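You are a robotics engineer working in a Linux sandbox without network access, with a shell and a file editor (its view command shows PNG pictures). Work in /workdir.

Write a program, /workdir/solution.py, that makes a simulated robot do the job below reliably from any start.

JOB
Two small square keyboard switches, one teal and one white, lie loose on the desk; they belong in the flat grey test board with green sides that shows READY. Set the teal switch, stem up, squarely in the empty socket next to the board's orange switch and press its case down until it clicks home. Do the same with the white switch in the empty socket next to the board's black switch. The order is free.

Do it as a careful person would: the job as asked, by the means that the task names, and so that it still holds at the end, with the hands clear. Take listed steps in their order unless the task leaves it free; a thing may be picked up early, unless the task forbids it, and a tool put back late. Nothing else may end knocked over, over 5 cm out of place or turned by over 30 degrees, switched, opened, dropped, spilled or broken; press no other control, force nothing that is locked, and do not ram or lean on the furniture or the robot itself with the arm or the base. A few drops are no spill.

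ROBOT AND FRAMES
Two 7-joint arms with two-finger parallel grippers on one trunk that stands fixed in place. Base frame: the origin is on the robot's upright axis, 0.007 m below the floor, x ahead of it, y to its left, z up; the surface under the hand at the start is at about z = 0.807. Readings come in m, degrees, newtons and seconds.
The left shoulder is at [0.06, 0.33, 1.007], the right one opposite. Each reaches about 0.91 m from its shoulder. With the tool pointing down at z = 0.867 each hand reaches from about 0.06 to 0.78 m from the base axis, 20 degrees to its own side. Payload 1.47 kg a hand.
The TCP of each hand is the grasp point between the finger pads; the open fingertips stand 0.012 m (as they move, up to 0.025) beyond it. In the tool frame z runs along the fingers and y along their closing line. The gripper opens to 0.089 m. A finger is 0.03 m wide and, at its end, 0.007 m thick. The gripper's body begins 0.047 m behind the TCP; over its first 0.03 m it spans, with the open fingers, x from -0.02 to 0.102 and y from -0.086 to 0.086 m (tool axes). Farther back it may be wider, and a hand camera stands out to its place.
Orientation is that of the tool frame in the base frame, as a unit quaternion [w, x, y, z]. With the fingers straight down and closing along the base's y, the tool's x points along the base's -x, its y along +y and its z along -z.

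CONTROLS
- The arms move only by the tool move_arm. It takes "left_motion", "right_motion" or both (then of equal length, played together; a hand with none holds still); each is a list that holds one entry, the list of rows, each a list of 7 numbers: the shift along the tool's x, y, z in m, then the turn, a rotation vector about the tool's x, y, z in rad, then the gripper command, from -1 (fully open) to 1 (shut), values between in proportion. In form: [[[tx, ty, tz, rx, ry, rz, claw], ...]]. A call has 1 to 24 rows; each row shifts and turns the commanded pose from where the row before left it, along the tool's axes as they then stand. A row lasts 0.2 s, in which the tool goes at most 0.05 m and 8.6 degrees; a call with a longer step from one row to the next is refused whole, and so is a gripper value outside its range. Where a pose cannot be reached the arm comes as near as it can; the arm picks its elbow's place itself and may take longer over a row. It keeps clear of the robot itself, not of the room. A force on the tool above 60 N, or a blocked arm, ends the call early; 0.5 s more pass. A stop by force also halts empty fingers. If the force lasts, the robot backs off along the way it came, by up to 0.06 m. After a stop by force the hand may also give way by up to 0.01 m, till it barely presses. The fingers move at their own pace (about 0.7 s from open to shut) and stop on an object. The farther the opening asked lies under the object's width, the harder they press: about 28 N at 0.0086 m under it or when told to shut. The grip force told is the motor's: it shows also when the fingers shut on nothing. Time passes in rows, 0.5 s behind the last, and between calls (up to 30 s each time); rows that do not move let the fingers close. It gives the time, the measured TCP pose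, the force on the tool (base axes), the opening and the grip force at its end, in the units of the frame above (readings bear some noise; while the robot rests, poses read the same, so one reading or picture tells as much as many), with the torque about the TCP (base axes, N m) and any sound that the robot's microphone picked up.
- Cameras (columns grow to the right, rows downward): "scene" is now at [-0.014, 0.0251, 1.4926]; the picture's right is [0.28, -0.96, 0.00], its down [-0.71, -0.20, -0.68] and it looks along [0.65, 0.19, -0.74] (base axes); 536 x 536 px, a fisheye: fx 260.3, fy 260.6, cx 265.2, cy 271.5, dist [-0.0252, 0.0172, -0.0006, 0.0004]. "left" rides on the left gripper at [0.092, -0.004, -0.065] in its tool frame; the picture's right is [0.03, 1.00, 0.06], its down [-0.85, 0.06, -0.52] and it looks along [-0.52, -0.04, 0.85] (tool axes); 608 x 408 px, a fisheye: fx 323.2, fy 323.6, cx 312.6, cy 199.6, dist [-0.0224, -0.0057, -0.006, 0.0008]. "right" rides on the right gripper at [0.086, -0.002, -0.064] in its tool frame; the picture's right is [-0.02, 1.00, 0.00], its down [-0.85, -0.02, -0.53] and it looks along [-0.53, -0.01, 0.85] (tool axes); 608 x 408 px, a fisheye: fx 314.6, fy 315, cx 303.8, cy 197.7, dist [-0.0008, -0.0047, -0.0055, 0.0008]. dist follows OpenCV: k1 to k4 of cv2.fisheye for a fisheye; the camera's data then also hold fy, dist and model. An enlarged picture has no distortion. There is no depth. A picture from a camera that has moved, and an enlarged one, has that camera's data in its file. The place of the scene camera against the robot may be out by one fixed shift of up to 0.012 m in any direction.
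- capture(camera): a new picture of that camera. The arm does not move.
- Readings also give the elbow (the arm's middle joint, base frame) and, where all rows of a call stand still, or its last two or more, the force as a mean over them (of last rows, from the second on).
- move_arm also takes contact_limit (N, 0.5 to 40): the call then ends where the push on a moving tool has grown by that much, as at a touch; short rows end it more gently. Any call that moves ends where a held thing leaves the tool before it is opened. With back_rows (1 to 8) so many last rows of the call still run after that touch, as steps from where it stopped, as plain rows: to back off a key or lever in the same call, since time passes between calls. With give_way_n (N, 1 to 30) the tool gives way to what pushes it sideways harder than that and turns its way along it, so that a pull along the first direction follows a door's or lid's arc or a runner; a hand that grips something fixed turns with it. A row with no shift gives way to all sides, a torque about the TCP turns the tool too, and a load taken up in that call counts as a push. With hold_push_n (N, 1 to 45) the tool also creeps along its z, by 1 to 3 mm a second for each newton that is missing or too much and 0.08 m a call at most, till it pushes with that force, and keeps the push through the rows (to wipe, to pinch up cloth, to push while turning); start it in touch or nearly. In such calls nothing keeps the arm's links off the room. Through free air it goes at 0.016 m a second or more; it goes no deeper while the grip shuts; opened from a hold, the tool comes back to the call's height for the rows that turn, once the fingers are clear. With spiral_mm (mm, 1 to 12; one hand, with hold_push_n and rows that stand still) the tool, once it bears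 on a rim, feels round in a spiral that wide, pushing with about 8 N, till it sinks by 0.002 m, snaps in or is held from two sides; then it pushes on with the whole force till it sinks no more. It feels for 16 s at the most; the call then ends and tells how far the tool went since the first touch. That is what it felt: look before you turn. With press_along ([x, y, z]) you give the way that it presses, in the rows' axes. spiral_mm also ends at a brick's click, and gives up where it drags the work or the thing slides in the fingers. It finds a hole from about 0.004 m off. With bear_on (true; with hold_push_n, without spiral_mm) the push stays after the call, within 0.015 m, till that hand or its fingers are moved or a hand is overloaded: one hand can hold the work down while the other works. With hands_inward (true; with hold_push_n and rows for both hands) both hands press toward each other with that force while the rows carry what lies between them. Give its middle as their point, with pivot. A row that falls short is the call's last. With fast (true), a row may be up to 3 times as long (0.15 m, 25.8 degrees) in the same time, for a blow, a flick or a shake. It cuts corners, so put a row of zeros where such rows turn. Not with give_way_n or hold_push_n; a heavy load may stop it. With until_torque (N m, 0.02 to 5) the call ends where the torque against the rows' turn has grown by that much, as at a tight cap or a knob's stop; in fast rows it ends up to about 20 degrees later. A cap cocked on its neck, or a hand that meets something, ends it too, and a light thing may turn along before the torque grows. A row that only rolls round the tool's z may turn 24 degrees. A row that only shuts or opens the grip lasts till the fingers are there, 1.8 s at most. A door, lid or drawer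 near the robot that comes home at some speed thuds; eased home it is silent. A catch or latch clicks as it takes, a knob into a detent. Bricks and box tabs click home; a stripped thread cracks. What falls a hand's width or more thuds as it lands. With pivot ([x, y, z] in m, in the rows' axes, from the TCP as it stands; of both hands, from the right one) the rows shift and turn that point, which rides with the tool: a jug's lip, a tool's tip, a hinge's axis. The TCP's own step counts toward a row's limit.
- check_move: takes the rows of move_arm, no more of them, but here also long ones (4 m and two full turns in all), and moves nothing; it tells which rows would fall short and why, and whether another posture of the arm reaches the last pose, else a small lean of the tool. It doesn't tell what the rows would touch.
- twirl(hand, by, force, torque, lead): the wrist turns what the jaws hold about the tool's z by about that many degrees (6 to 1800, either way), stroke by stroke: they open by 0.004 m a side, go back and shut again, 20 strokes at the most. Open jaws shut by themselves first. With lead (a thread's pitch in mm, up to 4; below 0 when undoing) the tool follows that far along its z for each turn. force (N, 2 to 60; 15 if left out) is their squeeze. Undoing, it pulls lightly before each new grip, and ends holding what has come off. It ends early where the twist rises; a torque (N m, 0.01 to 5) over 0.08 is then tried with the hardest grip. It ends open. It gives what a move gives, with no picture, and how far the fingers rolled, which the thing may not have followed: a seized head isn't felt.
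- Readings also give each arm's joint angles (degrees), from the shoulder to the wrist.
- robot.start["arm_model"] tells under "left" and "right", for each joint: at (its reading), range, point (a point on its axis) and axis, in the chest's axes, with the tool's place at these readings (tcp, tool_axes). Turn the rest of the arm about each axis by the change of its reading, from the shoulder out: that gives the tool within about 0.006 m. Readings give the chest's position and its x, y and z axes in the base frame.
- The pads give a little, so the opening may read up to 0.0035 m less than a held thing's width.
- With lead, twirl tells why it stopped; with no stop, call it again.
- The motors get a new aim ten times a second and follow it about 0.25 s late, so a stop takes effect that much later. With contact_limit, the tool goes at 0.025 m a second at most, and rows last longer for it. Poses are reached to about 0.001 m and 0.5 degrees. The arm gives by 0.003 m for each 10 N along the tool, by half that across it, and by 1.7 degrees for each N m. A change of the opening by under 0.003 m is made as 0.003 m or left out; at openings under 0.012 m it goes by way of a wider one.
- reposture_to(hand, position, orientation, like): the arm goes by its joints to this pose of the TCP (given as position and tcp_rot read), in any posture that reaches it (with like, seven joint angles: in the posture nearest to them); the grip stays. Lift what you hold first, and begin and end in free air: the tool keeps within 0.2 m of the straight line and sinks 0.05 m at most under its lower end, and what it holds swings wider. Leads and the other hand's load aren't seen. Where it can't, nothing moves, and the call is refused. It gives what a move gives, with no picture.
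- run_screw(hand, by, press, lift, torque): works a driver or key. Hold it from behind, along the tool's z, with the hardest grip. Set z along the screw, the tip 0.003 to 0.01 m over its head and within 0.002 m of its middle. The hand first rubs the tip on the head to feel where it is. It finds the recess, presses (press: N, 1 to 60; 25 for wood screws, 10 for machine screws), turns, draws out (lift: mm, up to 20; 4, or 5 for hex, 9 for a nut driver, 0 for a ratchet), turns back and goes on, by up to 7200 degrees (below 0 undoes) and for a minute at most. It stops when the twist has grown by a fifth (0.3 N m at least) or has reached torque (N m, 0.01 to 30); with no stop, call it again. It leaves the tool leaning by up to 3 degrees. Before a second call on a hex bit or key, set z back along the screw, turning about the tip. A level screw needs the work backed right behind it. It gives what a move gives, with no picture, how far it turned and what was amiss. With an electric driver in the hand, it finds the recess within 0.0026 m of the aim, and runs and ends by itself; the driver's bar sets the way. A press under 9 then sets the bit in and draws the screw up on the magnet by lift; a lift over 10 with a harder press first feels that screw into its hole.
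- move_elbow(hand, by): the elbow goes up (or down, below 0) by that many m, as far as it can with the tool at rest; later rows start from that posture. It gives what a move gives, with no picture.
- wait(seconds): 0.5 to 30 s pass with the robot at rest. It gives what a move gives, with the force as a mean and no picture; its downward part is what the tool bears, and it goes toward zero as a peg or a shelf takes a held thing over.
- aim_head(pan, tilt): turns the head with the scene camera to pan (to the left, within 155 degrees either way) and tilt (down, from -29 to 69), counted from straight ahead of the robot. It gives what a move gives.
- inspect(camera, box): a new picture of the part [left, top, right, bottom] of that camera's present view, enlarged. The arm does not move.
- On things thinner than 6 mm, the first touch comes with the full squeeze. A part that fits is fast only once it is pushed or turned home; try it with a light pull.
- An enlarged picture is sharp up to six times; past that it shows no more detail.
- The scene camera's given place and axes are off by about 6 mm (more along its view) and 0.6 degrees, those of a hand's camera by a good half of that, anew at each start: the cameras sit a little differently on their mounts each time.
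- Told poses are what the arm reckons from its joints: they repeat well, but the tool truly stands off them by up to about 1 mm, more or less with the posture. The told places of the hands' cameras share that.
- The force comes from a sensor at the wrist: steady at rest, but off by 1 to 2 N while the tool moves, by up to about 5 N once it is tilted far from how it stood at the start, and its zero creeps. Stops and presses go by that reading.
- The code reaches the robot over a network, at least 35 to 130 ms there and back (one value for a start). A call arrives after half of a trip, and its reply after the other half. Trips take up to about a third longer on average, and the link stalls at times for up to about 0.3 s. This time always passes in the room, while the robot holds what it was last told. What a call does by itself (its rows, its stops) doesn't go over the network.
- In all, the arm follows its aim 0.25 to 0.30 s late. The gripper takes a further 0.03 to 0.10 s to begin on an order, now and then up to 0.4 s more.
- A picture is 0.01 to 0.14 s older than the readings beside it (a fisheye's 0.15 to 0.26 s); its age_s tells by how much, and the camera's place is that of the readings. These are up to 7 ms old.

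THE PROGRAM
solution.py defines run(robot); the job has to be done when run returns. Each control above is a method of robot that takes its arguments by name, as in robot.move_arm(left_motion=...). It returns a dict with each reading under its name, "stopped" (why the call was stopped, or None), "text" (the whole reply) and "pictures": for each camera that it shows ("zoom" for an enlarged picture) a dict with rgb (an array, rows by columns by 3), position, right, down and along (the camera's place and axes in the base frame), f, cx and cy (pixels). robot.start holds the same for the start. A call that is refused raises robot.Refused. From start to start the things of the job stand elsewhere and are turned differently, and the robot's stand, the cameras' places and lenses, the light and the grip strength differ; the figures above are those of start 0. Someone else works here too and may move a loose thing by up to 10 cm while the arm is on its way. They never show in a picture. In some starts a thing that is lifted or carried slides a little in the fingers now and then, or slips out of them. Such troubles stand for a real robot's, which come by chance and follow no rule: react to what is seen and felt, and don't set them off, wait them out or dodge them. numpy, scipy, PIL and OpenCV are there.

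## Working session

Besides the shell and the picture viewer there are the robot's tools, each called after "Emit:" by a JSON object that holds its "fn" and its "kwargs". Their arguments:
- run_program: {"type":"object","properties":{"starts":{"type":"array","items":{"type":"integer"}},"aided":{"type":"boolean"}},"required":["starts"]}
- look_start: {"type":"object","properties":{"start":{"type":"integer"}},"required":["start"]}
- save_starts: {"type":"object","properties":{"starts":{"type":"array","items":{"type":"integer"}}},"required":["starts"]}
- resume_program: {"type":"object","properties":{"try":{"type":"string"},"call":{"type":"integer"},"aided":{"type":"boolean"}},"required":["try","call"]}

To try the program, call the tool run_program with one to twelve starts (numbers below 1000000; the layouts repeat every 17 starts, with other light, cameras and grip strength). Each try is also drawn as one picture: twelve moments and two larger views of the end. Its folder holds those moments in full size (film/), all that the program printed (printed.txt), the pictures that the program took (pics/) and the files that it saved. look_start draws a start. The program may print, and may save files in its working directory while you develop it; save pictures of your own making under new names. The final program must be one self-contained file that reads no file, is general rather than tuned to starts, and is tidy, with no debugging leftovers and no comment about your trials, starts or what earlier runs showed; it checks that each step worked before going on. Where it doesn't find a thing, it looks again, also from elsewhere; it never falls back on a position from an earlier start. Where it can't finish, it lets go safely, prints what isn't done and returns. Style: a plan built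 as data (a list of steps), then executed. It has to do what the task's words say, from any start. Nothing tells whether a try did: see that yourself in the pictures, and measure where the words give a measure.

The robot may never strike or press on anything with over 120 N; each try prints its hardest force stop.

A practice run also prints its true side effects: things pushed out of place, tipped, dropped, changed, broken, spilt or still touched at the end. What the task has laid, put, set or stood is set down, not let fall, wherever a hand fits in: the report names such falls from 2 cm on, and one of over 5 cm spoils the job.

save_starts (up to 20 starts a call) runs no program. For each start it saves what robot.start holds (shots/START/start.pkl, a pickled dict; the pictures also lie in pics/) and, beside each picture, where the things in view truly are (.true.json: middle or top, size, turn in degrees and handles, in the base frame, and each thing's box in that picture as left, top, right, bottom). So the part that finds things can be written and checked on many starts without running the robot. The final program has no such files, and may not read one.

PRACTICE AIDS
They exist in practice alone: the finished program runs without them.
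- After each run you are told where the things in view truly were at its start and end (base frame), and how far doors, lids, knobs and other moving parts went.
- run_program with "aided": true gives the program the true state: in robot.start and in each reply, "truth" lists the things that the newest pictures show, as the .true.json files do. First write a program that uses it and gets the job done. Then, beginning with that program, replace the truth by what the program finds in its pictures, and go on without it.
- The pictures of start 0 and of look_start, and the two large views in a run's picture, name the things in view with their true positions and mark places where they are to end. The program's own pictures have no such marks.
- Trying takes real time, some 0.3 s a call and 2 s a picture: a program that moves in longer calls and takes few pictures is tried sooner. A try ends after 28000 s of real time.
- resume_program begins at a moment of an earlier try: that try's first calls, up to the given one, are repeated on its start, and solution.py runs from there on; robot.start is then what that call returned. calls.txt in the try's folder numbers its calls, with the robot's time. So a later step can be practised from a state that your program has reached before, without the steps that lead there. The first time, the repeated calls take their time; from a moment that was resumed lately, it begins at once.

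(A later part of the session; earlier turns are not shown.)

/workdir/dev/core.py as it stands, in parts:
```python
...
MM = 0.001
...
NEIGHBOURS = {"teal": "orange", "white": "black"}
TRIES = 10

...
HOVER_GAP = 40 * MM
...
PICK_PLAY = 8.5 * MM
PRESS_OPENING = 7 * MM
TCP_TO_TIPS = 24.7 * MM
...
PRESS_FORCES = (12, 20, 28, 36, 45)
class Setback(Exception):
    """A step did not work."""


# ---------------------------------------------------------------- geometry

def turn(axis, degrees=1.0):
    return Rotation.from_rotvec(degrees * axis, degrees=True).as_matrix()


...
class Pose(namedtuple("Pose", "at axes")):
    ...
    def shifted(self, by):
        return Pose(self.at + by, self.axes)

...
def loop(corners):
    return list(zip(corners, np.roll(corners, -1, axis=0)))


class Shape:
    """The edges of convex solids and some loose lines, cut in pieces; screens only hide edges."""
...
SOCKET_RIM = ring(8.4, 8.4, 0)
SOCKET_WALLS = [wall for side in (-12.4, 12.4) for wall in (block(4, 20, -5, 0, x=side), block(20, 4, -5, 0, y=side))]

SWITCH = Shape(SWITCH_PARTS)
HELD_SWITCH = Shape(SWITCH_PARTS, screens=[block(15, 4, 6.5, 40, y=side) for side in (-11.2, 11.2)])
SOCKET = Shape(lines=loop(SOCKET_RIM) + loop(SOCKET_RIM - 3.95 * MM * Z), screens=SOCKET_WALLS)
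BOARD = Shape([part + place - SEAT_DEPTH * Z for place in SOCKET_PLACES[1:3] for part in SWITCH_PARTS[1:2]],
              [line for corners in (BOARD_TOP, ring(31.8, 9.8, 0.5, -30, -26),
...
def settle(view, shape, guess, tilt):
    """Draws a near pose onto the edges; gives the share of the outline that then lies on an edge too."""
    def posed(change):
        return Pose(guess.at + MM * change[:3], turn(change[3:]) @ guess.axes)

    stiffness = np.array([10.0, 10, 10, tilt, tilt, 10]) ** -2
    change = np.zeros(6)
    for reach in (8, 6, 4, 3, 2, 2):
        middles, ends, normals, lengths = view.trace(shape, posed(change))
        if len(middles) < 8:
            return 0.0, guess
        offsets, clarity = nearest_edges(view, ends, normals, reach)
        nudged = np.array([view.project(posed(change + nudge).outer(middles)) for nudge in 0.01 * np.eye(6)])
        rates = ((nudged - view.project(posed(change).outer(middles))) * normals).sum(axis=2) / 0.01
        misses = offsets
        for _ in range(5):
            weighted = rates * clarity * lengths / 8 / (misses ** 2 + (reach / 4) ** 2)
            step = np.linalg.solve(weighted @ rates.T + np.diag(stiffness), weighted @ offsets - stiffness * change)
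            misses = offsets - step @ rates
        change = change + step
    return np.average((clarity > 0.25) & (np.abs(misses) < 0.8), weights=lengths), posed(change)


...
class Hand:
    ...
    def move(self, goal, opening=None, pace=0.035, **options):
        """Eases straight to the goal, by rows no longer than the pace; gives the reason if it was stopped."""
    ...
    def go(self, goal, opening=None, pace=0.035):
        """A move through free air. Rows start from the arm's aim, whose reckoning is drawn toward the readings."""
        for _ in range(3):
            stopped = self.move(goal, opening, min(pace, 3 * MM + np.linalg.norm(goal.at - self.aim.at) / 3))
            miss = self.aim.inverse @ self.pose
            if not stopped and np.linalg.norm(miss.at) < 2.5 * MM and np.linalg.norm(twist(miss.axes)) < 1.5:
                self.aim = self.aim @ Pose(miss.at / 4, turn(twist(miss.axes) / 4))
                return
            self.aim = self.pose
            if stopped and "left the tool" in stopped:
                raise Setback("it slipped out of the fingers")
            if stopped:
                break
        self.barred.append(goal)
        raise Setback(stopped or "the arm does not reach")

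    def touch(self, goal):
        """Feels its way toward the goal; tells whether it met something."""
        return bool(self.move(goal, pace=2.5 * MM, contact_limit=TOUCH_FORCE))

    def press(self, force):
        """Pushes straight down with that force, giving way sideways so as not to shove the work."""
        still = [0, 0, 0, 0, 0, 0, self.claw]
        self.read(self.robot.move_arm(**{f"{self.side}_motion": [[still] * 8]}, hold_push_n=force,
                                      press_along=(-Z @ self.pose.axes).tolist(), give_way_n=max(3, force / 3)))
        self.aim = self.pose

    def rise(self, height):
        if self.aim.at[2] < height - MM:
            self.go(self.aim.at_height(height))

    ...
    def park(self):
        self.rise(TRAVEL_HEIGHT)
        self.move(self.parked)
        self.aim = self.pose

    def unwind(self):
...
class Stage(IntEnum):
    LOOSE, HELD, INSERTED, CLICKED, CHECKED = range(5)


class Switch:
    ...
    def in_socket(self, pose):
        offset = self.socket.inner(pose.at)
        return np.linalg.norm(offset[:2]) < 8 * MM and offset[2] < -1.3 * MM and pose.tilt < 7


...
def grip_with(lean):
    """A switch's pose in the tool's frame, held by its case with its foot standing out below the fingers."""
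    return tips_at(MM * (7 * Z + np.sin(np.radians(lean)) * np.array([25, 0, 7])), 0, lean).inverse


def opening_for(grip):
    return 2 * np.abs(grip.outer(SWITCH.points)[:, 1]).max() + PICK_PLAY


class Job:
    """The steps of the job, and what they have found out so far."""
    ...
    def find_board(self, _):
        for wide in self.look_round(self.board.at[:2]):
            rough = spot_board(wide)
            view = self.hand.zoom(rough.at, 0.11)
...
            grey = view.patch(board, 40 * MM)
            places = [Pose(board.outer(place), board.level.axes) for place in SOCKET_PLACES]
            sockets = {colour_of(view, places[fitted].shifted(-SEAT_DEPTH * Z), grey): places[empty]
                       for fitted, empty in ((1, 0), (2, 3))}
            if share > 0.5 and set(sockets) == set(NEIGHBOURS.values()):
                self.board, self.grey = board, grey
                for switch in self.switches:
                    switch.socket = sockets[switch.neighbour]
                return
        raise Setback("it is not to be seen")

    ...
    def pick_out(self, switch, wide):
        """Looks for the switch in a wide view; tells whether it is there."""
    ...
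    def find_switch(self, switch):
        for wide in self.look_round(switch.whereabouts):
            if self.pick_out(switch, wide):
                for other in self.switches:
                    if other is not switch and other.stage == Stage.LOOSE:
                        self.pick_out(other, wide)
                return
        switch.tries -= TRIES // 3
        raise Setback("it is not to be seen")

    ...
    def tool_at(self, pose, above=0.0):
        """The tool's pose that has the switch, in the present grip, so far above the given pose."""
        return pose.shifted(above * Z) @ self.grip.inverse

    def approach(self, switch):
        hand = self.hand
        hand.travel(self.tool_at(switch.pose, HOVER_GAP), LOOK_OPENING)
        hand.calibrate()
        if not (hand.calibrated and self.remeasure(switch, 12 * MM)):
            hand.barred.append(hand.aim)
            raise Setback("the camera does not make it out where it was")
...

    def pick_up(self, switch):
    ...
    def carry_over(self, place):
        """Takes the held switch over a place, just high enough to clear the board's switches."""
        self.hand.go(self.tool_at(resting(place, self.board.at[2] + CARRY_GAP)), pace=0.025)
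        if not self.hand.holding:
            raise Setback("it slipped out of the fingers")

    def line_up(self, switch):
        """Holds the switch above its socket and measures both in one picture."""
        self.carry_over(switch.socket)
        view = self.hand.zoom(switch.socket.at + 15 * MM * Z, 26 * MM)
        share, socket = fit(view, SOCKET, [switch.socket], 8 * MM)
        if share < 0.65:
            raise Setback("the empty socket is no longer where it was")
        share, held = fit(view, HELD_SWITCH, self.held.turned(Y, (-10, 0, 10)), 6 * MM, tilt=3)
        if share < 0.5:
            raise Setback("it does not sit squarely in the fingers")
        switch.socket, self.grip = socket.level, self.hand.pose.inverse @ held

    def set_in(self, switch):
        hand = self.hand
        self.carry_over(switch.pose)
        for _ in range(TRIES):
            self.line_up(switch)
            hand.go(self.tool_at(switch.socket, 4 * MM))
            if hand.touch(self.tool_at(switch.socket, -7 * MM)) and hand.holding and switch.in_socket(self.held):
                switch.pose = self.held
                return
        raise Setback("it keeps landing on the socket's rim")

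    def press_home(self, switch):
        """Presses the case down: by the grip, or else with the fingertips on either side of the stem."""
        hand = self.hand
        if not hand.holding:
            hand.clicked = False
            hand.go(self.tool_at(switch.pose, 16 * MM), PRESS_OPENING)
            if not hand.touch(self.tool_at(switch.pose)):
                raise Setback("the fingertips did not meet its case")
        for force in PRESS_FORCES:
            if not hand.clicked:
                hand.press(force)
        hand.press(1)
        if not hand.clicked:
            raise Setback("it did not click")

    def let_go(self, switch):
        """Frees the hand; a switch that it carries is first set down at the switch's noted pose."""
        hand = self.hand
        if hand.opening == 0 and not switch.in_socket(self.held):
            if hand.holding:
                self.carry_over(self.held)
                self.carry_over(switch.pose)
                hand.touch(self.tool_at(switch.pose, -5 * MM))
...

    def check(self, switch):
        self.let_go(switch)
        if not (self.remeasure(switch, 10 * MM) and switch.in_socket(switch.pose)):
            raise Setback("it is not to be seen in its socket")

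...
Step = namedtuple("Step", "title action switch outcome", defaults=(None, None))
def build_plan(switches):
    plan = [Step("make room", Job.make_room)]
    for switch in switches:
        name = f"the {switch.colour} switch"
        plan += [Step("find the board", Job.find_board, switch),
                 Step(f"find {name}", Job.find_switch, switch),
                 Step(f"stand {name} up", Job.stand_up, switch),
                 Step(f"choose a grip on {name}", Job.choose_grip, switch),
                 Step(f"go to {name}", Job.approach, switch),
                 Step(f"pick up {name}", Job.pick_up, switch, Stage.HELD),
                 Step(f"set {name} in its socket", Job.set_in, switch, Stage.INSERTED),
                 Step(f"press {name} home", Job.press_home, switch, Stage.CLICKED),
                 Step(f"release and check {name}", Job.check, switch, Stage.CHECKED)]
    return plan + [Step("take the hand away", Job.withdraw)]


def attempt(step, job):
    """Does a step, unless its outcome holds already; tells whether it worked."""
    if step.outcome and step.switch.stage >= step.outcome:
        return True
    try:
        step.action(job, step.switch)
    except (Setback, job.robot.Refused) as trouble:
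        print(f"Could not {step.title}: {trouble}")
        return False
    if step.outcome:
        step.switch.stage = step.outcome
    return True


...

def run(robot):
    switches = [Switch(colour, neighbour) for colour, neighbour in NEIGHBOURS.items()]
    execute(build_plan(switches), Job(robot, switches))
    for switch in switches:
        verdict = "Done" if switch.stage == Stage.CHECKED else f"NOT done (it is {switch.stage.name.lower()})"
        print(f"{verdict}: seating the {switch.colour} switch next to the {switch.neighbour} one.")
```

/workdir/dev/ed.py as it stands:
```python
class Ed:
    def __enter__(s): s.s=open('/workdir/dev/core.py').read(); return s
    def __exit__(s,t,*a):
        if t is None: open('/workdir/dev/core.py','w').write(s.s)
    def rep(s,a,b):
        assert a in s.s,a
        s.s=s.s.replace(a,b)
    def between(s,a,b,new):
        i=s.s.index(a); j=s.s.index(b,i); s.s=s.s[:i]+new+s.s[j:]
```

```bash
cd /workdir/dev; cat > e24.py <<'E'
from ed import Ed
with Ed() as e:
    e.between('SOCKET_WALLS =','\nSWITCH = Shape','')
    e.between('SOCKET = Shape(','BOARD = Shape','SOCKET = Shape(lines=loop(SOCKET_RIM))\n')
    e.rep('''        self.carry_over(switch.socket)
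''','''        self.carry_over(switch.socket.shifted(4 * MM * switch.socket.axes[:, 0]))
''')
    e.rep('Holds the switch above its socket and measures both in one picture.','Holds the switch above its socket, without hiding it, and measures both in one picture.')
    e.rep('if share < 0.65:','if share < 0.78:')
    e.rep('PRESS_OPENING = 7 * MM','PRESS_OPENING = 8.5 * MM')
    e.rep('''    """A step did not work."""
''','''    """A step did not work."""


class DeadEnd(Setback):
    """A step failed in a way that trying again seldom mends."""
''')
    e.rep('''        switch.tries -= TRIES // 3
        raise Setback("it is not to be seen")''','''        raise DeadEnd("it is not to be seen")''')
    e.rep('''raise Setback("it is not to be seen")''','''raise DeadEnd("it is not to be seen")''')
    e.rep('''            if stopped and "left the tool" in stopped:
                raise Setback("it slipped out of the fingers")
            if stopped:
                break
''','''            if stopped and "left the tool" not in stopped:
                break
            if stopped and self.opening == 0:
                raise Setback("it slipped out of the fingers")
''')
    e.rep('''    def rise(self, height):''','''    def press_until_click(self):
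        for force in PRESS_FORCES:
            if not self.clicked:
                self.press(force)
        self.press(1)
        return self.clicked

    def rise(self, height):''')
    e.rep('''        self.move(self.parked)
        self.aim = self.pose
''','''        stopped = self.move(self.parked)
        self.aim = self.pose
        if np.linalg.norm(self.pose.at - self.parked.at) > 0.06:
            raise Setback(stopped or "the arm does not get out of the way")
''')
    e.rep('LOOSE, HELD, INSERTED, CLICKED, CHECKED = range(5)','LOOSE, UPRIGHT, HELD, INSERTED, CLICKED, CHECKED = range(6)')
    e.rep('''        return np.linalg.norm(offset[:2]) < 8 * MM and offset[2] < -1.3 * MM and pose.tilt < 7
''','''        sunk = offset[2] < (1.5 if self.stage >= Stage.CLICKED else -1.3) * MM
        return sunk and np.linalg.norm(offset[:2]) < 12 * MM and pose.tilt < 7
''')
    e.rep('MM * (7 * Z + np.sin(np.radians(lean)) * np.array([25, 0, 7]))','MM * (5.7 * Z + np.sin(np.radians(lean)) * np.array([25, 0, 15]))')
    e.rep('''            if self.pick_out(switch, wide):
                for other''','''            if self.pick_out(switch, wide):
                if not switch.in_socket(switch.pose):
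                    switch.stage = Stage.LOOSE
                for other''')
    e.rep('''        switch.stage = max(switch.stage, Stage.INSERTED) if switch.in_socket(switch.pose) else Stage.LOOSE
''','')
    e.rep('''            if hand.touch(self.tool_at(switch.socket, -7 * MM)) and hand.holding and switch.in_socket(self.held):
''','''            met = hand.touch(self.tool_at(switch.socket, -7 * MM))
            if hand.clicked or met and hand.holding and switch.in_socket(self.held):
''')
    e.between('    def press_home(self, switch):','    def check(self','''    def press_home(self, switch):
        """Presses the case down: by the grip, and failing that with the fingertips on either side of the stem."""
        hand = self.hand
        if not hand.press_until_click():
            self.check(switch)
            hand.go(self.tool_at(switch.pose, 16 * MM), PRESS_OPENING)
            if not (hand.touch(self.tool_at(switch.pose)) and hand.press_until_click()):
                raise DeadEnd("it did not click")

    def let_go(self, switch):
        """Frees the hand; a switch that it carries is first set down at the switch's noted pose."""
        hand = self.hand
        if hand.holding and switch.stage < Stage.INSERTED:
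            self.carry_over(self.held)
            self.carry_over(switch.pose)
            hand.touch(self.tool_at(switch.pose, -5 * MM))
        if hand.opening == 0:
            switch.pose = self.held
            hand.move(hand.aim, opening_for(self.grip))
        hand.rise(self.board.at[2] + TCP_TO_TIPS + HOVER_GAP)

''')
    e.rep('Job.stand_up, switch),','Job.stand_up, switch, Stage.UPRIGHT),')
    e.between('def attempt(step, job):','def run(robot)','''def trouble_with(step, job):
    """Does a step, unless its outcome holds already; gives what went wrong, if anything did."""
    if step.outcome and step.switch.stage >= step.outcome:
        return None
    try:
        step.action(job, step.switch)
    except (Setback, job.robot.Refused) as trouble:
        print(f"Could not {step.title}: {trouble}")
        return trouble
    if step.outcome:
        step.switch.stage = step.outcome
    return None


def execute(plan, job):
    """Does the steps in turn. After a setback the hand is freed and that switch's steps begin anew."""
    waiting = list(plan)
    while waiting:
        step = waiting.pop(0)
        switch, trouble = step.switch, trouble_with(step, job)
        if trouble is None or switch is None:
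            continue
        for _ in range(3):
            if trouble_with(Step("free the hand", Job.let_go, switch), job) is None:
                break
        if switch.stage < Stage.CLICKED:
            switch.stage = Stage.LOOSE
        switch.tries -= TRIES / 3 if isinstance(trouble, DeadEnd) else 1
        again = [other for other in plan if other.switch is switch and switch.tries > 0]
        waiting = again + [other for other in waiting if other.switch is not switch]


''')
    e.rep('TRIES = 10','TRIES = 15')
    e.rep('''        for _ in range(TRIES):
            self.line_up''','''        for _ in range(5):
            self.line_up''')
    e.rep('''f"NOT done (it is {switch.stage.name.lower()})"''','"NOT done"')
E
python3 e24.py; sed -n '/^# -.* the steps/,$p' core.py
```

```text
# ---------------------------------------------------------------- the steps

class Stage(IntEnum):
    LOOSE, UPRIGHT, HELD, INSERTED, CLICKED, CHECKED = range(6)


class Switch:
    """What is known of one switch that is to be seated."""

    def __init__(self, colour, neighbour):
        self.colour, self.neighbour = colour, neighbour
        self.pose = self.first_pose = self.socket = None
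        self.stage = Stage.LOOSE
        self.tries = TRIES

    @property
    def whereabouts(self):
        return self.pose.at[:2] if self.pose else DESK_MIDDLE

    def in_socket(self, pose):
        offset = self.socket.inner(pose.at)
        sunk = offset[2] < (1.5 if self.stage >= Stage.CLICKED else -1.3) * MM
        return sunk and np.linalg.norm(offset[:2]) < 12 * MM and pose.tilt < 7


Way = namedtuple("Way", "effort hand grip start goal")


def tips_at(point, yaw, lean, across=0.0):
    """The tool's pose that has the point between its fingertips, so far across their width."""
    return Pose(point, turn(Z, yaw) @ turn(Y, 180 - lean)) @ Pose(-across * X - TCP_TO_TIPS * Z, np.eye(3))


def grip_with(lean):
    """A switch's pose in the tool's frame, held by its case with its foot standing out below the fingers."""
    return tips_at(MM * (5.7 * Z + np.sin(np.radians(lean)) * np.array([25, 0, 15])), 0, lean).inverse


def opening_for(grip):
    return 2 * np.abs(grip.outer(SWITCH.points)[:, 1]).max() + PICK_PLAY


class Job:
    """The steps of the job, and what they have found out so far."""

    def __init__(self, robot, switches):
        self.robot, self.switches = robot, switches
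        self.hands = [Hand(robot, "left"), Hand(robot, "right")]
        self.hand = self.hands[0]
        self.board = spot_board(View(robot.start["pictures"]["scene"]))
        self.grey = self.grip = None

    @property
    def held(self):
        return self.hand.pose @ self.grip

    def look_round(self, near):
        """Wide views of the desk: first of the given place, then from elsewhere."""
        elsewhere = DESK_MIDDLE + [(0, 0.2), (0.1, -0.15), (-0.15, 0), (0.1, 0.1), (-0.15, 0.25)]
        for place, yaw in [(near, EASY_YAW), (near + [0.05, 0.1], ROLL_YAW), *product(elsewhere, [EASY_YAW])]:
            tool = Pose(np.r_[np.clip(place - [0.03, 0], [0.3, -0.1], [0.58, 0.3]), SURVEY_HEIGHT],
                        turn(Z, self.hand.outward * yaw) @ turn(Y, 180))
            while not self.hand.reaches(tool):
                tool = tool.shifted(0.02 * unit(self.hand.shoulder - tool.at))
            self.hand.travel(tool, LOOK_OPENING)
            if not self.hand.calibrated:
                self.hand.calibrate()
            yield self.hand.look()

    def make_room(self, _):
        self.hands[1].park()
        self.hand.unwind()

    def find_board(self, _):
        for wide in self.look_round(self.board.at[:2]):
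            rough = spot_board(wide)
            view = self.hand.zoom(rough.at, 0.11)
            share, board = fit(view, BOARD, rough.turned(Z, (-4, -2, 0, 2, 4)), 15 * MM)
            grey = view.patch(board, 40 * MM)
            places = [Pose(board.outer(place), board.level.axes) for place in SOCKET_PLACES]
            sockets = {colour_of(view, places[fitted].shifted(-SEAT_DEPTH * Z), grey): places[empty]
                       for fitted, empty in ((1, 0), (2, 3))}
            if share > 0.5 and set(sockets) == set(NEIGHBOURS.values()):
                self.board, self.grey = board, grey
                for switch in self.switches:
                    switch.socket = sockets[switch.neighbour]
                return
        raise DeadEnd("it is not to be seen")

    def examine(self, place):
        """The pose, whichever way up, and the colour of a switch near that place; None and None if there is none."""
        view = self.hand.zoom(place, 28 * MM)
        fits = [(0.0, None)]
        for poses, least in ((STANDING, 0.55), (TIPPED, 0.66), (ASKEW, 0.66)):
            share, pose = fit(view, SWITCH, [pose.shifted(place) for pose in poses], 14 * MM, tilt=4)
            height = (pose.outer(SWITCH_MIDDLE) - self.board.at)[2] + BOARD_HEIGHT
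            if share > least and 0 < height < 45 * MM:
                fits.append((share, pose))
            if fits[-1][0] > 0.72:
                break
        _, pose = ranked(fits)[0]
        return pose, pose and colour_of(view, pose, self.grey)

    def pick_out(self, switch, wide):
        """Looks for the switch in a wide view; tells whether it is there."""
        for place in spot_switches(wide, switch.colour, switch.whereabouts, self.board):
            pose, colour = self.examine(place)
            if colour == switch.colour:
                switch.pose, switch.first_pose = pose, switch.first_pose or pose
                return True
        return False

    def find_switch(self, switch):
        for wide in self.look_round(switch.whereabouts):
            if self.pick_out(switch, wide):
                if not switch.in_socket(switch.pose):
                    switch.stage = Stage.LOOSE
                for other in self.switches:
                    if other is not switch and other.stage == Stage.LOOSE:
                        self.pick_out(other, wide)
                return
        raise DeadEnd("it is not to be seen")

    def remeasure(self, switch, reach):
        """Refines the switch's pose; tells whether it is still within that reach of where it was."""
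        view = self.hand.zoom(switch.pose.outer(SWITCH_MIDDLE), 14 * MM + reach)
        share, pose = fit(view, SWITCH, switch.pose.turned(Z @ switch.pose.axes, (-6, 0, 6)), reach, tilt=1)
        if share > 0.55:
            switch.pose = pose
        return share > 0.55

    def obstacles(self, switch):
        others = [other.pose.outer(SWITCH.points) for other in self.switches if other.pose and other is not switch]
        return np.vstack([self.board.outer(BOARD.points), *others])

    def cost(self, way, switch):
        """A way's effort, with much added for whatever lies where its open fingers would be."""
        x, y, z = (way.start @ way.grip.inverse).inner(self.obstacles(switch)).T
        up = TCP_TO_TIPS - z
        half_width = opening_for(way.grip) / 2 + 9 * MM + up / 2
        crowding = np.sum((np.abs(x - 3 * MM) < 17 * MM) & (np.abs(y) < half_width) & (up > 0))
        return way.effort + 250 * (way.hand is not self.hand) + CROWDED * np.sqrt(crowding)

    def best(self, ways, switch):
        ways = [way for way in ways if all(way.hand.reaches(pose @ way.grip.inverse) for pose in (way.start, way.goal))]
        return min(ways, key=lambda way: self.cost(way, switch), default=None)

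    def ways_to_socket(self, switch):
        for hand, lean, start, goal in product(self.hands, (0, 8, 15), switch.pose.quarter_turns(),
                                               switch.socket.quarter_turns()):
            effort = 15 * lean + sum(abs(hand.outward * pose.yaw - EASY_YAW) for pose in (start, goal))
            yield Way(effort, hand, grip_with(lean), start, goal)

    def clear_place(self, switch, hand):
        """A place near where the switch first stood, at which the hand has room to roll it."""
        first = switch.first_pose.at_height(self.board.at[2] - BOARD_HEIGHT).at + SWITCH_MIDDLE
        places = first + grid(0.12, 0.12, 0.02).reshape(-1, 3)
        room = np.linalg.norm(places[:, None, :2] - self.obstacles(switch)[:, :2], axis=2).min(axis=1)
        return min((place for place in places[(room > 45 * MM) & ~over_board(self.board, places)]
                    if hand.reaches(tips_at(place, hand.outward * ROLL_YAW, 15))),
                   key=lambda place: np.linalg.norm(place - first), default=first)

    def ways_to_clear_place(self, switch):
        middle = switch.pose.outer(SWITCH_MIDDLE)
        for hand in self.hands:
            place = self.clear_place(switch, hand)
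            for yaw, (lean, last_lean, across) in product(range(0, 360, 3), ROLLS):
                if lean >= 0 or np.linalg.norm(middle - place) < 30 * MM:
                    grip = tips_at(middle - MM * Z, yaw, lean, across).inverse @ switch.pose
                    goal = tips_at(place, hand.outward * ROLL_YAW, last_lean, across) @ grip
                    skew = np.degrees(np.arccos(min(1, np.abs(grip.axes[1]).max())))
                    effort = 2 * goal.tilt + 5 * skew + 100 * abs(grip.axes[1, 2]) + abs(across) / MM
                    yield Way(effort, hand, grip, switch.pose, resting(goal, self.board.at[2] - BOARD_HEIGHT))

    def adopt(self, way, switch):
        if way is None:
            raise Setback("no hand can take it from there")
        self.grip, switch.pose = way.grip, way.start
        if way.hand is not self.hand:
            self.hand.park()
            self.hand = way.hand
            self.hand.unwind()

    def stand_up(self, switch):
        """Moves and rolls a switch that is tipped or hemmed in, until it stands in the clear on its foot."""
        for _ in range(6):
            direct = self.best(self.ways_to_socket(switch), switch)
            if switch.pose.tilt < 10 and direct and self.cost(direct, switch) < CROWDED:
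                return
            way = self.best(self.ways_to_clear_place(switch), switch)
            self.adopt(way, switch)
            self.approach(switch)
            self.pick_up(switch)
            switch.pose = way.goal
            self.let_go(switch)
            pose, _ = self.examine(way.goal.outer(SWITCH_MIDDLE))
            if pose is None:
                raise Setback("it is not where it was set down")
            switch.pose = pose
        raise Setback("it keeps falling over")

    def choose_grip(self, switch):
        way = self.best(self.ways_to_socket(switch), switch)
        self.adopt(way, switch)
        switch.socket = way.goal

    def tool_at(self, pose, above=0.0):
        """The tool's pose that has the switch, in the present grip, so far above the given pose."""
        return pose.shifted(above * Z) @ self.grip.inverse

    def approach(self, switch):
        hand = self.hand
        hand.travel(self.tool_at(switch.pose, HOVER_GAP), LOOK_OPENING)
        hand.calibrate()
        if not (hand.calibrated and self.remeasure(switch, 12 * MM)):
            hand.barred.append(hand.aim)
            raise Setback("the camera does not make it out where it was")

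    def pick_up(self, switch):
        hand = self.hand
        hand.go(self.tool_at(switch.pose, 20 * MM), opening_for(self.grip))
        if hand.touch(self.tool_at(switch.pose)) and (self.held.at - switch.pose.at)[2] > 3 * MM:
            hand.barred.append(hand.aim)
            raise Setback("the fingers met something on the way down")
        self.remeasure(switch, 2 * MM)
        hand.move(hand.aim, opening=0)
        if not 13 * MM < hand.width < opening_for(self.grip) - 6 * MM:
            hand.move(hand.aim, opening_for(self.grip))
            raise Setback("the fingers did not shut on its case")
        self.grip = hand.pose.inverse @ switch.pose
        hand.clicked = False

    def carry_over(self, place):
        """Takes the held switch over a place, just high enough to clear the board's switches."""
        self.hand.go(self.tool_at(resting(place, self.board.at[2] + CARRY_GAP)), pace=0.025)
        if not self.hand.holding:
            raise Setback("it slipped out of the fingers")

    def line_up(self, switch):
        """Holds the switch above its socket, without hiding it, and measures both in one picture."""
        self.carry_over(switch.socket.shifted(4 * MM * switch.socket.axes[:, 0]))
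        view = self.hand.zoom(switch.socket.at + 15 * MM * Z, 26 * MM)
        share, socket = fit(view, SOCKET, [switch.socket], 8 * MM)
        if share < 0.78:
            raise Setback("the empty socket is no longer where it was")
        share, held = fit(view, HELD_SWITCH, self.held.turned(Y, (-10, 0, 10)), 6 * MM, tilt=3)
        if share < 0.5:
            raise Setback("it does not sit squarely in the fingers")
        switch.socket, self.grip = socket.level, self.hand.pose.inverse @ held

    def set_in(self, switch):
        hand = self.hand
        self.carry_over(switch.pose)
        for _ in range(5):
            self.line_up(switch)
            hand.go(self.tool_at(switch.socket, 4 * MM))
            met = hand.touch(self.tool_at(switch.socket, -7 * MM))
            if hand.clicked or met and hand.holding and switch.in_socket(self.held):
                switch.pose = self.held
                return
        raise Setback("it keeps landing on the socket's rim")

    def press_home(self, switch):
        """Presses the case down: by the grip, and failing that with the fingertips on either side of the stem."""
        hand = self.hand
        if not hand.press_until_click():
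            self.check(switch)
            hand.go(self.tool_at(switch.pose, 16 * MM), PRESS_OPENING)
            if not (hand.touch(self.tool_at(switch.pose)) and hand.press_until_click()):
                raise DeadEnd("it did not click")

    def let_go(self, switch):
        """Frees the hand; a switch that it carries is first set down at the switch's noted pose."""
        hand = self.hand
        if hand.holding and switch.stage < Stage.INSERTED:
            self.carry_over(self.held)
            self.carry_over(switch.pose)
            hand.touch(self.tool_at(switch.pose, -5 * MM))
        if hand.opening == 0:
            switch.pose = self.held
            hand.move(hand.aim, opening_for(self.grip))
        hand.rise(self.board.at[2] + TCP_TO_TIPS + HOVER_GAP)

    def check(self, switch):
        self.let_go(switch)
        if not (self.remeasure(switch, 10 * MM) and switch.in_socket(switch.pose)):
            raise Setback("it is not to be seen in its socket")

    def withdraw(self, _):
        self.hand.park()


# ---------------------------------------------------------------- the plan

Step = namedtuple("Step", "title action switch outcome", defaults=(None, None))


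def build_plan(switches):
    plan = [Step("make room", Job.make_room)]
    for switch in switches:
        name = f"the {switch.colour} switch"
        plan += [Step("find the board", Job.find_board, switch),
                 Step(f"find {name}", Job.find_switch, switch),
                 Step(f"stand {name} up", Job.stand_up, switch, Stage.UPRIGHT),
                 Step(f"choose a grip on {name}", Job.choose_grip, switch),
                 Step(f"go to {name}", Job.approach, switch),
                 Step(f"pick up {name}", Job.pick_up, switch, Stage.HELD),
                 Step(f"set {name} in its socket", Job.set_in, switch, Stage.INSERTED),
                 Step(f"press {name} home", Job.press_home, switch, Stage.CLICKED),
                 Step(f"release and check {name}", Job.check, switch, Stage.CHECKED)]
    return plan + [Step("take the hand away", Job.withdraw)]


def trouble_with(step, job):
    """Does a step, unless its outcome holds already; gives what went wrong, if anything did."""
    if step.outcome and step.switch.stage >= step.outcome:
        return None
    try:
        step.action(job, step.switch)
    except (Setback, job.robot.Refused) as trouble:
        print(f"Could not {step.title}: {trouble}")
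        return trouble
    if step.outcome:
        step.switch.stage = step.outcome
    return None


def execute(plan, job):
    """Does the steps in turn. After a setback the hand is freed and that switch's steps begin anew."""
    waiting = list(plan)
    while waiting:
        step = waiting.pop(0)
        switch, trouble = step.switch, trouble_with(step, job)
        if trouble is None or switch is None:
            continue
        for _ in range(3):
            if trouble_with(Step("free the hand", Job.let_go, switch), job) is None:
                break
        if switch.stage < Stage.CLICKED:
            switch.stage = Stage.LOOSE
        switch.tries -= TRIES / 3 if isinstance(trouble, DeadEnd) else 1
        again = [other for other in plan if other.switch is switch and switch.tries > 0]
        waiting = again + [other for other in waiting if other.switch is not switch]


def run(robot):
    switches = [Switch(colour, neighbour) for colour, neighbour in NEIGHBOURS.items()]
    execute(build_plan(switches), Job(robot, switches))
    for switch in switches:
        verdict = "Done" if switch.stage == Stage.CHECKED else "NOT done"
        print(f"{verdict}: seating the {switch.colour} switch next to the {switch.neighbour} one.")
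```

```bash
cd /workdir && wc -l dev/core.py && cat dev/build.sh && sed -n 1,420p dev/core.py
```

```text
894 dev/core.py
cd /workdir && cat dev/core.py dev/hooks.py $1 > solution.py
"""Seats the teal and the white keyboard switch in the test board.

Things are spotted by colour in top views of the desk, then measured by fitting their
edges in enlarged pictures from the hand's camera. Lengths are in metres and angles in
degrees; only the shapes are drawn in millimetres.
"""
from collections import namedtuple
from enum import IntEnum
from functools import cached_property
from itertools import product

import cv2
import numpy as np
from scipy.spatial import ConvexHull
from scipy.spatial.transform import Rotation

MM = 0.001
X, Y, Z = np.eye(3)

NEIGHBOURS = {"teal": "orange", "white": "black"}
TRIES = 15

DESK_HEIGHT = 0.8
DESK_MIDDLE = np.array([0.5, 0.05])
BOARD_HEIGHT = 20 * MM
SEAT_DEPTH = 3.5 * MM
CARRY_GAP = 20 * MM
HOVER_GAP = 40 * MM
TRAVEL_HEIGHT = DESK_HEIGHT + 0.11
SURVEY_HEIGHT = DESK_HEIGHT + 0.22

FULL_OPENING = 88.7 * MM
LOOK_OPENING = 34 * MM
PICK_PLAY = 8.5 * MM
PRESS_OPENING = 8.5 * MM
TCP_TO_TIPS = 24.7 * MM
TCP_TO_WRIST = 0.247
WRIST_REACH = 0.7
EASY_POSTURE = [70, -35, -40, 120, -20, 85, -143]
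EASY_YAW = 25

# Ways to move a switch that lies badly: the tool's lean as it takes it and as it sets it down,
# and how far across the fingers the switch then sits.
ROLLS = ((10, -55, -5 * MM), (-55, 10, -5 * MM), (0, 0, 0), (0, 0, -9 * MM), (0, 0, 13 * MM))
ROLL_YAW = 100
CROWDED = 1000

TOUCH_FORCE = 3
PRESS_FORCES = (12, 20, 28, 36, 45)


class Setback(Exception):
    """A step did not work."""


class DeadEnd(Setback):
    """A step failed in a way that trying again seldom mends."""


# ---------------------------------------------------------------- geometry

def turn(axis, degrees=1.0):
    return Rotation.from_rotvec(degrees * axis, degrees=True).as_matrix()


def twist(axes):
    return Rotation.from_matrix(axes).as_rotvec(degrees=True)


def unit(vector):
    return vector / (np.linalg.norm(vector) + 1e-12)


def grid(half_x, half_y, step):
    x, y = np.meshgrid(*(step * np.arange(-round(half / step), round(half / step) + 1) for half in (half_x, half_y)))
    return np.dstack([x, y, 0 * x])


class Pose(namedtuple("Pose", "at axes")):
    """A frame; a @ b is the frame that lies at b within a."""

    def __matmul__(self, other):
        return Pose(self.outer(other.at), self.axes @ other.axes)

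    def outer(self, points):
        return self.at + np.asarray(points) @ self.axes.T

    def inner(self, points):
        return (np.asarray(points) - self.at) @ self.axes

    def shifted(self, by):
        return Pose(self.at + by, self.axes)

    def at_height(self, z):
        return Pose(np.r_[self.at[:2], z], self.axes)

    def turned(self, axis, angles):
        return [Pose(self.at, self.axes @ turn(axis, angle)) for angle in angles]

    def quarter_turns(self):
        return self.turned(Z, (0, 90, 180, 270))

    @property
    def inverse(self):
        return Pose(-self.at @ self.axes, self.axes.T)

    @property
    def yaw(self):
        return np.degrees(np.arctan2(-self.axes[0, 1], self.axes[1, 1]))

    @property
    def tilt(self):
        return np.degrees(np.arccos(np.clip(self.axes[2, 2], -1, 1)))

    @property
    def level(self):
        return Pose(self.at, turn(Z, self.yaw))


# ---------------------------------------------------------------- shapes

def ring(half_x, half_y, z, x=0.0, y=0.0):
    return MM * np.array([[x + i * half_x, y + j * half_y, z] for i, j in ((-1, -1), (1, -1), (1, 1), (-1, 1))])


def block(half_x, half_y, low, high, x=0.0, y=0.0):
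    return np.array([ring(half_x, half_y, z, x, y) for z in (low, high)])


def loop(corners):
    return list(zip(corners, np.roll(corners, -1, axis=0)))


class Shape:
    """The edges of convex solids and some loose lines, cut in pieces; screens only hide edges."""

    def __init__(self, solids=(), lines=(), screens=(), piece=1.2 * MM):
        lines = list(lines)
        for rings in solids:
            lines += [line for corners in rings for line in loop(corners)]
            lines += [line for low, high in zip(rings, rings[1:]) for line in zip(low, high)]
        pieces = []
        for start, end in lines:
            cuts = np.linspace(start, end, 1 + max(1, round(np.linalg.norm(end - start) / piece)))
            pieces += zip(cuts, cuts[1:])
        self.pieces = np.array(pieces)
        self.points = self.pieces.mean(axis=1)
        self.hulls = [ConvexHull(np.vstack(rings)).equations for rings in (*solids, *screens)]

    def seen_from(self, eye):
        seen = np.ones(len(self.points), bool)
        for planes in self.hulls:
            outside = self.points @ planes[:, :3].T + planes[:, 3] + 0.02 * MM
            rate = (eye - self.points) @ planes[:, :3].T + 1e-12
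            enter = np.where(rate < 0, -outside / rate, 0).max(axis=1)
            leave = np.where(rate > 0, -outside / rate, 1).min(axis=1)
            seen &= enter >= leave
        return self.pieces[seen]


# A switch's origin is under its foot; a socket's and the board's lie in the board's top.
SWITCH_PARTS = [block(7, 7, 0, 4.95),
                np.array([*block(7.8, 7.8, 4.95, 5.95), ring(5.5, 5.5, 12.45)]),
                block(2.15, 0.7, 12.45, 16.45),
                block(0.7, 2.15, 12.45, 16.45)]
SWITCH_MIDDLE = 8 * MM * Z
BOARD_TOP = ring(85, 42.5, 0)
SOCKET_PLACES = [MM * np.array([x, 15, 0]) for x in (-60, -20, 20, 60)]
SOCKET_RIM = ring(8.4, 8.4, 0)

SWITCH = Shape(SWITCH_PARTS)
HELD_SWITCH = Shape(SWITCH_PARTS, screens=[block(15, 4, 6.5, 40, y=side) for side in (-11.2, 11.2)])
SOCKET = Shape(lines=loop(SOCKET_RIM))
BOARD = Shape([part + place - SEAT_DEPTH * Z for place in SOCKET_PLACES[1:3] for part in SWITCH_PARTS[1:2]],
              [line for corners in (BOARD_TOP, ring(31.8, 9.8, 0.5, -30, -26),
                                    *(SOCKET_RIM + place for place in SOCKET_PLACES)) for line in loop(corners)],
              piece=4 * MM)


def attitudes(yaws, tilts, rolls):
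    """Poses of a switch about its middle."""
    return [Pose(np.zeros(3), turn(Z, yaw) @ turn(Y, tilt) @ turn(Z, roll)) @ Pose(-SWITCH_MIDDLE, np.eye(3))
            for yaw, tilt, roll in product(yaws, tilts, rolls)]


STANDING = attitudes(range(0, 90, 9), [0], [0])
TIPPED = attitudes(range(0, 360, 10), range(18, 181, 18), [0])
ASKEW = attitudes(range(0, 360, 12), range(18, 180, 18), [22, 45, 68])


def resting(switch, height):
    """The switch's pose with its lowest point at that height."""
    return switch.shifted((height - switch.outer(SWITCH.points)[:, 2].min()) * Z)


def finger_outline(opening):
    """The fingers' outline as their camera sees it, in the tool's frame."""
    one = MM * np.array([[(17.8, 3, 19.85), (17.8, 5.8, 19.85)], [(17.9, 6.15, 19), (17.9, 6.2, 11)],
                         [(-10, -0.5, 20.85), (11, -0.5, 20.95)], [(-11.6, -0.5, 19), (-11.7, -0.5, 0)],
                         [(10, 9, 11.25), (10, 11.5, 11.25)]]) + opening / 2 * Y
    return Shape(lines=[*one, *one * [1, -1, 1]])


# ---------------------------------------------------------------- pictures

def sample(image, pixels):
    return cv2.remap(image, np.float32(pixels), None, cv2.INTER_LINEAR, borderMode=cv2.BORDER_REPLICATE)


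def camera_of(picture):
    axes = np.array([picture[name] for name in ("right", "down", "along")]).T
    return Pose(np.array(picture["position"]), turn(twist(axes)))


class View:
    """A picture with its lens and the camera's pose."""

    def __init__(self, picture, camera=None):
        self.rgb = np.float32(picture["rgb"])
        self.camera = camera or camera_of(picture)
        self.focal = np.array([picture["f"], picture.get("fy", picture["f"])])
        self.centre = np.array([picture["cx"], picture["cy"]])
        self.dist = picture["dist"] if picture.get("model") == "fisheye" else None
        self.size = np.array(self.rgb.shape[1::-1])

    def project(self, points):
        local = self.camera.inner(points)
        flat, depth = local[..., :2], local[..., 2:]
        if self.dist is None:
            return self.centre + self.focal * flat / np.maximum(depth, 1e-6)
        radius = np.linalg.norm(flat, axis=-1, keepdims=True) + 1e-12
        angle = np.arctan2(radius, depth)
        bent = angle * np.polyval([*self.dist[::-1], 1], angle ** 2)
        return self.centre + self.focal * flat / radius * bent

    def colours(self, points):
        return sample(self.rgb, self.project(points))

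    def patch(self, pose, half):
        return np.median(self.colours(pose.outer(grid(half, half, MM))), axis=(0, 1))

    def trace(self, shape, pose):
        """The pieces in sight: their middles on the shape, and their ends, normals and lengths in the picture."""
        pieces = shape.seen_from(pose.inner(self.camera.at))
        ends = self.project(pose.outer(pieces))
        along = ends[:, 1] - ends[:, 0]
        lengths = np.linalg.norm(along, axis=1)
        keep = ((ends > 4) & (ends < self.size - 5)).all(axis=(1, 2)) & (lengths > 1.5)
        return pieces[keep].mean(axis=1), ends[keep], along[keep, ::-1] * [1, -1] / lengths[keep, None], lengths[keep]

    @cached_property
    def tones(self):
        """Brightness and two colour differences, each in units of its grain."""
        tones = cv2.GaussianBlur(self.rgb @ np.float32([[1, 1, 1], [1, -1, 0], [1, 1, -2]]).T, (0, 0), 0.8)
        grain = np.median(np.abs(np.diff(tones, axis=1)), axis=(0, 1))
        return np.float32(tones / np.maximum(1.5 * grain, [1.0, 0.4, 0.7]))

    @cached_property
    def edge_ways(self):
        """The edges' directions at half size, as doubled angles so that their sign drops out."""
        down, right = np.gradient(cv2.pyrDown(self.tones), axis=(0, 1))
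        xx, yy, xy = (right ** 2).sum(axis=2), (down ** 2).sum(axis=2), (right * down).sum(axis=2)
        ways = np.dstack([xx - yy, 2 * xy]) / (xx + yy + 16)[..., None]
        return cv2.GaussianBlur(ways, (0, 0), 1) - cv2.GaussianBlur(ways, (0, 0), 5)


# ---------------------------------------------------------------- spotting by colour

def spot_board(view):
    """The rough pose at which the desk looks most like the board."""
    def tones(rgb):
        return np.float32(np.log(rgb + 20) @ [[0.3, 2], [0.4, -1], [0.3, -1]])

    step = 3 * MM
    places = grid(0.096, 0.054, step) / MM
    drawing = np.full(places.shape, [160.0, 120, 90])
    for x, y, half_x, half_y, rgb in [(0, 0, 85, 42.5, (115, 110, 105)), (60, -26, 8, 8, (170, 160, 140)),
                                      (-30, -26, 32, 10, (35, 35, 40)), (-30, -26, 26, 5, (160, 165, 175)),
                                      (-60, 15, 8.4, 8.4, (45, 60, 50)), (60, 15, 8.4, 8.4, (45, 60, 50)),
                                      (-20, 15, 8, 8, (160, 105, 60)), (20, 15, 8, 8, (42, 40, 38))]:
        drawing[(np.abs(places - [x, y, 0]) <= [half_x, half_y, 0]).all(axis=2)] = rgb
    pattern = tones(cv2.GaussianBlur(drawing, (0, 0), 0.8))
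    desk = grid(0.4, 0.4, step)
    found = []
    for yaw in range(0, 360, 6):
        frame = Pose(np.r_[DESK_MIDDLE, DESK_HEIGHT + BOARD_HEIGHT], turn(Z, yaw))
        scores = cv2.matchTemplate(tones(view.colours(frame.outer(desk))), pattern, cv2.TM_CCOEFF_NORMED)
        _, score, _, (column, row) = cv2.minMaxLoc(scores)
        found.append((score, Pose(frame.outer(desk[row, column] - MM * places[0, 0]), frame.axes)))
    return ranked(found)[0][1]


def over_board(board, points):
    return (np.abs(board.inner(points)[..., :2]) < BOARD_TOP[2, :2]).all(axis=-1)


def spot_switches(view, colour, near, board):
    """The places round that point where a patch of a switch's size and colour stands out from a plain ground."""
    places = grid(0.38, 0.46, 2 * MM) + [*DESK_MIDDLE, board.at[2] - 5 * MM]
    weights = {"teal": (-1, 0.6, 0.4), "white": (-0.4, 0, 1)}[colour]
    tone = cv2.blur(np.log(view.colours(places) + 20) @ np.float32(weights), (5, 5))
    circle = [np.rint(11 * turn(Z, angle)[0, :2]).astype(int) for angle in range(0, 360, 30)]
    around = np.sort([np.roll(tone, step, (0, 1)) for step in circle], axis=0)
    standing = (tone - around[-2]) / (around[-2] - around[3] + 0.05)
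    standing /= 1 + (np.linalg.norm(places[..., :2] - near, axis=2) / 0.25) ** 2 + 2 * over_board(board, places)
    peaks = (standing == cv2.dilate(standing, np.ones((15, 15)))) & (standing > 0.15)
    return places[peaks][np.argsort(-standing[peaks])[:5]]


def colour_of(view, switch, grey):
    """The name of a switch's colour, judged against what the camera makes of the board's grey."""
    red, green, blue = view.patch(switch.shifted(11 * MM * switch.axes[:, 2]), 4 * MM) / grey
    if red > 1.4 * blue:
        return "orange"
    if green < 0.7:
        return "black"
    return "teal" if red < 0.4 * (green + blue) else "white"


# ---------------------------------------------------------------- measuring by edges

def ranked(scored):
    return sorted(scored, key=lambda entry: -entry[0])


def slide(view, shape, pose, reach):
    """Shifts the pose across the view to where the shape's edges match best; gives a score too."""
    middles, ends, normals, lengths = view.trace(shape, pose)
    if len(middles) < 8:
        return 0.0, pose
    cell = 2 * view.camera.inner(pose.outer(middles.mean(axis=0)))[2] / view.focal[0]
    span = int(reach / cell) + 1
    spots = np.rint(np.linspace(ends[:, 0], ends[:, 1], 9)[1::2] / 2).astype(int)
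    low, high = spots.min(axis=(0, 1)), spots.max(axis=(0, 1)) + 1
    ways = np.stack([normals[:, 0] ** 2 - normals[:, 1] ** 2, 2 * normals.prod(axis=1)], axis=1)
    stencil = np.zeros((*(high - low)[::-1], 2), np.float32)
    np.add.at(stencil, (spots[..., 1] - low[1], spots[..., 0] - low[0]), ways * lengths[:, None] / lengths.sum())
    field = np.pad(view.edge_ways, ((span, span), (span, span), (0, 0)))
    field = field[low[1]:high[1] + 2 * span, low[0]:high[0] + 2 * span]
    _, score, _, best = cv2.minMaxLoc(cv2.matchTemplate(field, stencil, cv2.TM_CCORR))
    return score, pose.shifted(view.camera.axes[:, :2] @ (np.array(best) - span) * cell)


def nearest_edges(view, ends, normals, reach):
    """For each piece, how many pixels along its normal an edge lies, and how clear that is (0 to 1)."""
    steps = np.arange(-reach - 2.0, reach + 2.1, 0.5)
    spots = np.linspace(ends[:, 0], ends[:, 1], 11)[1::2, :, None] + steps[:, None] * normals[:, None]
    profile = np.mean([sample(view.tones, row) for row in spots], axis=0)
    slope = np.linalg.norm(profile[:, 4:] - profile[:, :-4], axis=2) / 2
    before, here, after, steps = slope[:, :-4], slope[:, 2:-2], slope[:, 4:], steps[4:-4]
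    peaks = (here >= slope[:, 1:-3]) & (here >= slope[:, 3:-1]) & (2 * here > 1.04 * (before + after))
    clarity = peaks * here ** 2 / (here ** 2 + 9)
    best = (np.arange(len(ends)), (clarity * np.exp(-(steps / reach) ** 2)).argmax(axis=1))
    fraction = (after - before)[best] / np.maximum(2 * (2 * here - before - after)[best], 1e-6)
    return steps[best[1]] + np.clip(fraction, -0.5, 0.5), clarity[best]


def settle(view, shape, guess, tilt):
    """Draws a near pose onto the edges; gives the share of the outline that then lies on an edge too."""
    def posed(change):
        return Pose(guess.at + MM * change[:3], turn(change[3:]) @ guess.axes)

    stiffness = np.array([10.0, 10, 10, tilt, tilt, 10]) ** -2
    change = np.zeros(6)
    for reach in (8, 6, 4, 3, 2, 2):
        middles, ends, normals, lengths = view.trace(shape, posed(change))
        if len(middles) < 8:
            return 0.0, guess
        offsets, clarity = nearest_edges(view, ends, normals, reach)
        nudged = np.array([view.project(posed(change + nudge).outer(middles)) for nudge in 0.01 * np.eye(6)])
        rates = ((nudged - view.project(posed(change).outer(middles))) * normals).sum(axis=2) / 0.01
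        misses = offsets
        for _ in range(5):
            weighted = rates * clarity * lengths / 8 / (misses ** 2 + (reach / 4) ** 2)
            step = np.linalg.solve(weighted @ rates.T + np.diag(stiffness), weighted @ offsets - stiffness * change)
            misses = offsets - step @ rates
        change = change + step
    return np.average((clarity > 0.25) & (np.abs(misses) < 0.8), weights=lengths), posed(change)


def fit(view, shape, guesses, reach, tilt=0.5):
    """The shape's best pose within reach of the guesses, whose tilt may be that far off; with its share of edges."""
    slid = ranked(slide(view, shape, guess.shifted(depth * unit(guess.at - view.camera.at)), reach)
                  for guess in guesses for depth in np.linspace(-reach, reach, 5))
    return ranked(settle(view, shape, pose, tilt) for _, pose in slid[:5])[0]


# ---------------------------------------------------------------- the hands

class Hand:
    """One arm with its gripper and camera."""

    def __init__(self, robot, side):
        self.robot, self.side = robot, side
        self.outward = 1 if side == "left" else -1
        self.shoulder = np.array([0.06, 0.33 * self.outward, 1.007])
        self.parked = Pose(self.shoulder + [0.22, 0, 0.07], turn(Y, 180))
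        self.opening = FULL_OPENING
        self.clicked = False
        self.barred = []
        self.read(robot.start)
        self.aim = self.pose
        self.wide = View(robot.start["pictures"][side])
        self.mount = self.told_mount = self.pose.inverse @ self.wide.camera

    def read(self, reply):
        w, x, y, z = reply[f"{self.side}_tcp_rot"]
        self.pose = Pose(np.array(reply[f"{self.side}_position"]), Rotation.from_quat([x, y, z, w]).as_matrix())
        self.width = reply[f"{self.side}_grip_width"]
        self.joints = reply[f"{self.side}_joint angles"]
        self.clicked |= any(sound in str(reply.get("heard")) for sound in ("snap", "click"))

    @property
    def claw(self):
        return 1 - 2 * self.opening / FULL_OPENING

    @property
    def holding(self):
        return self.opening == 0 and self.width > 2.5 * MM
```

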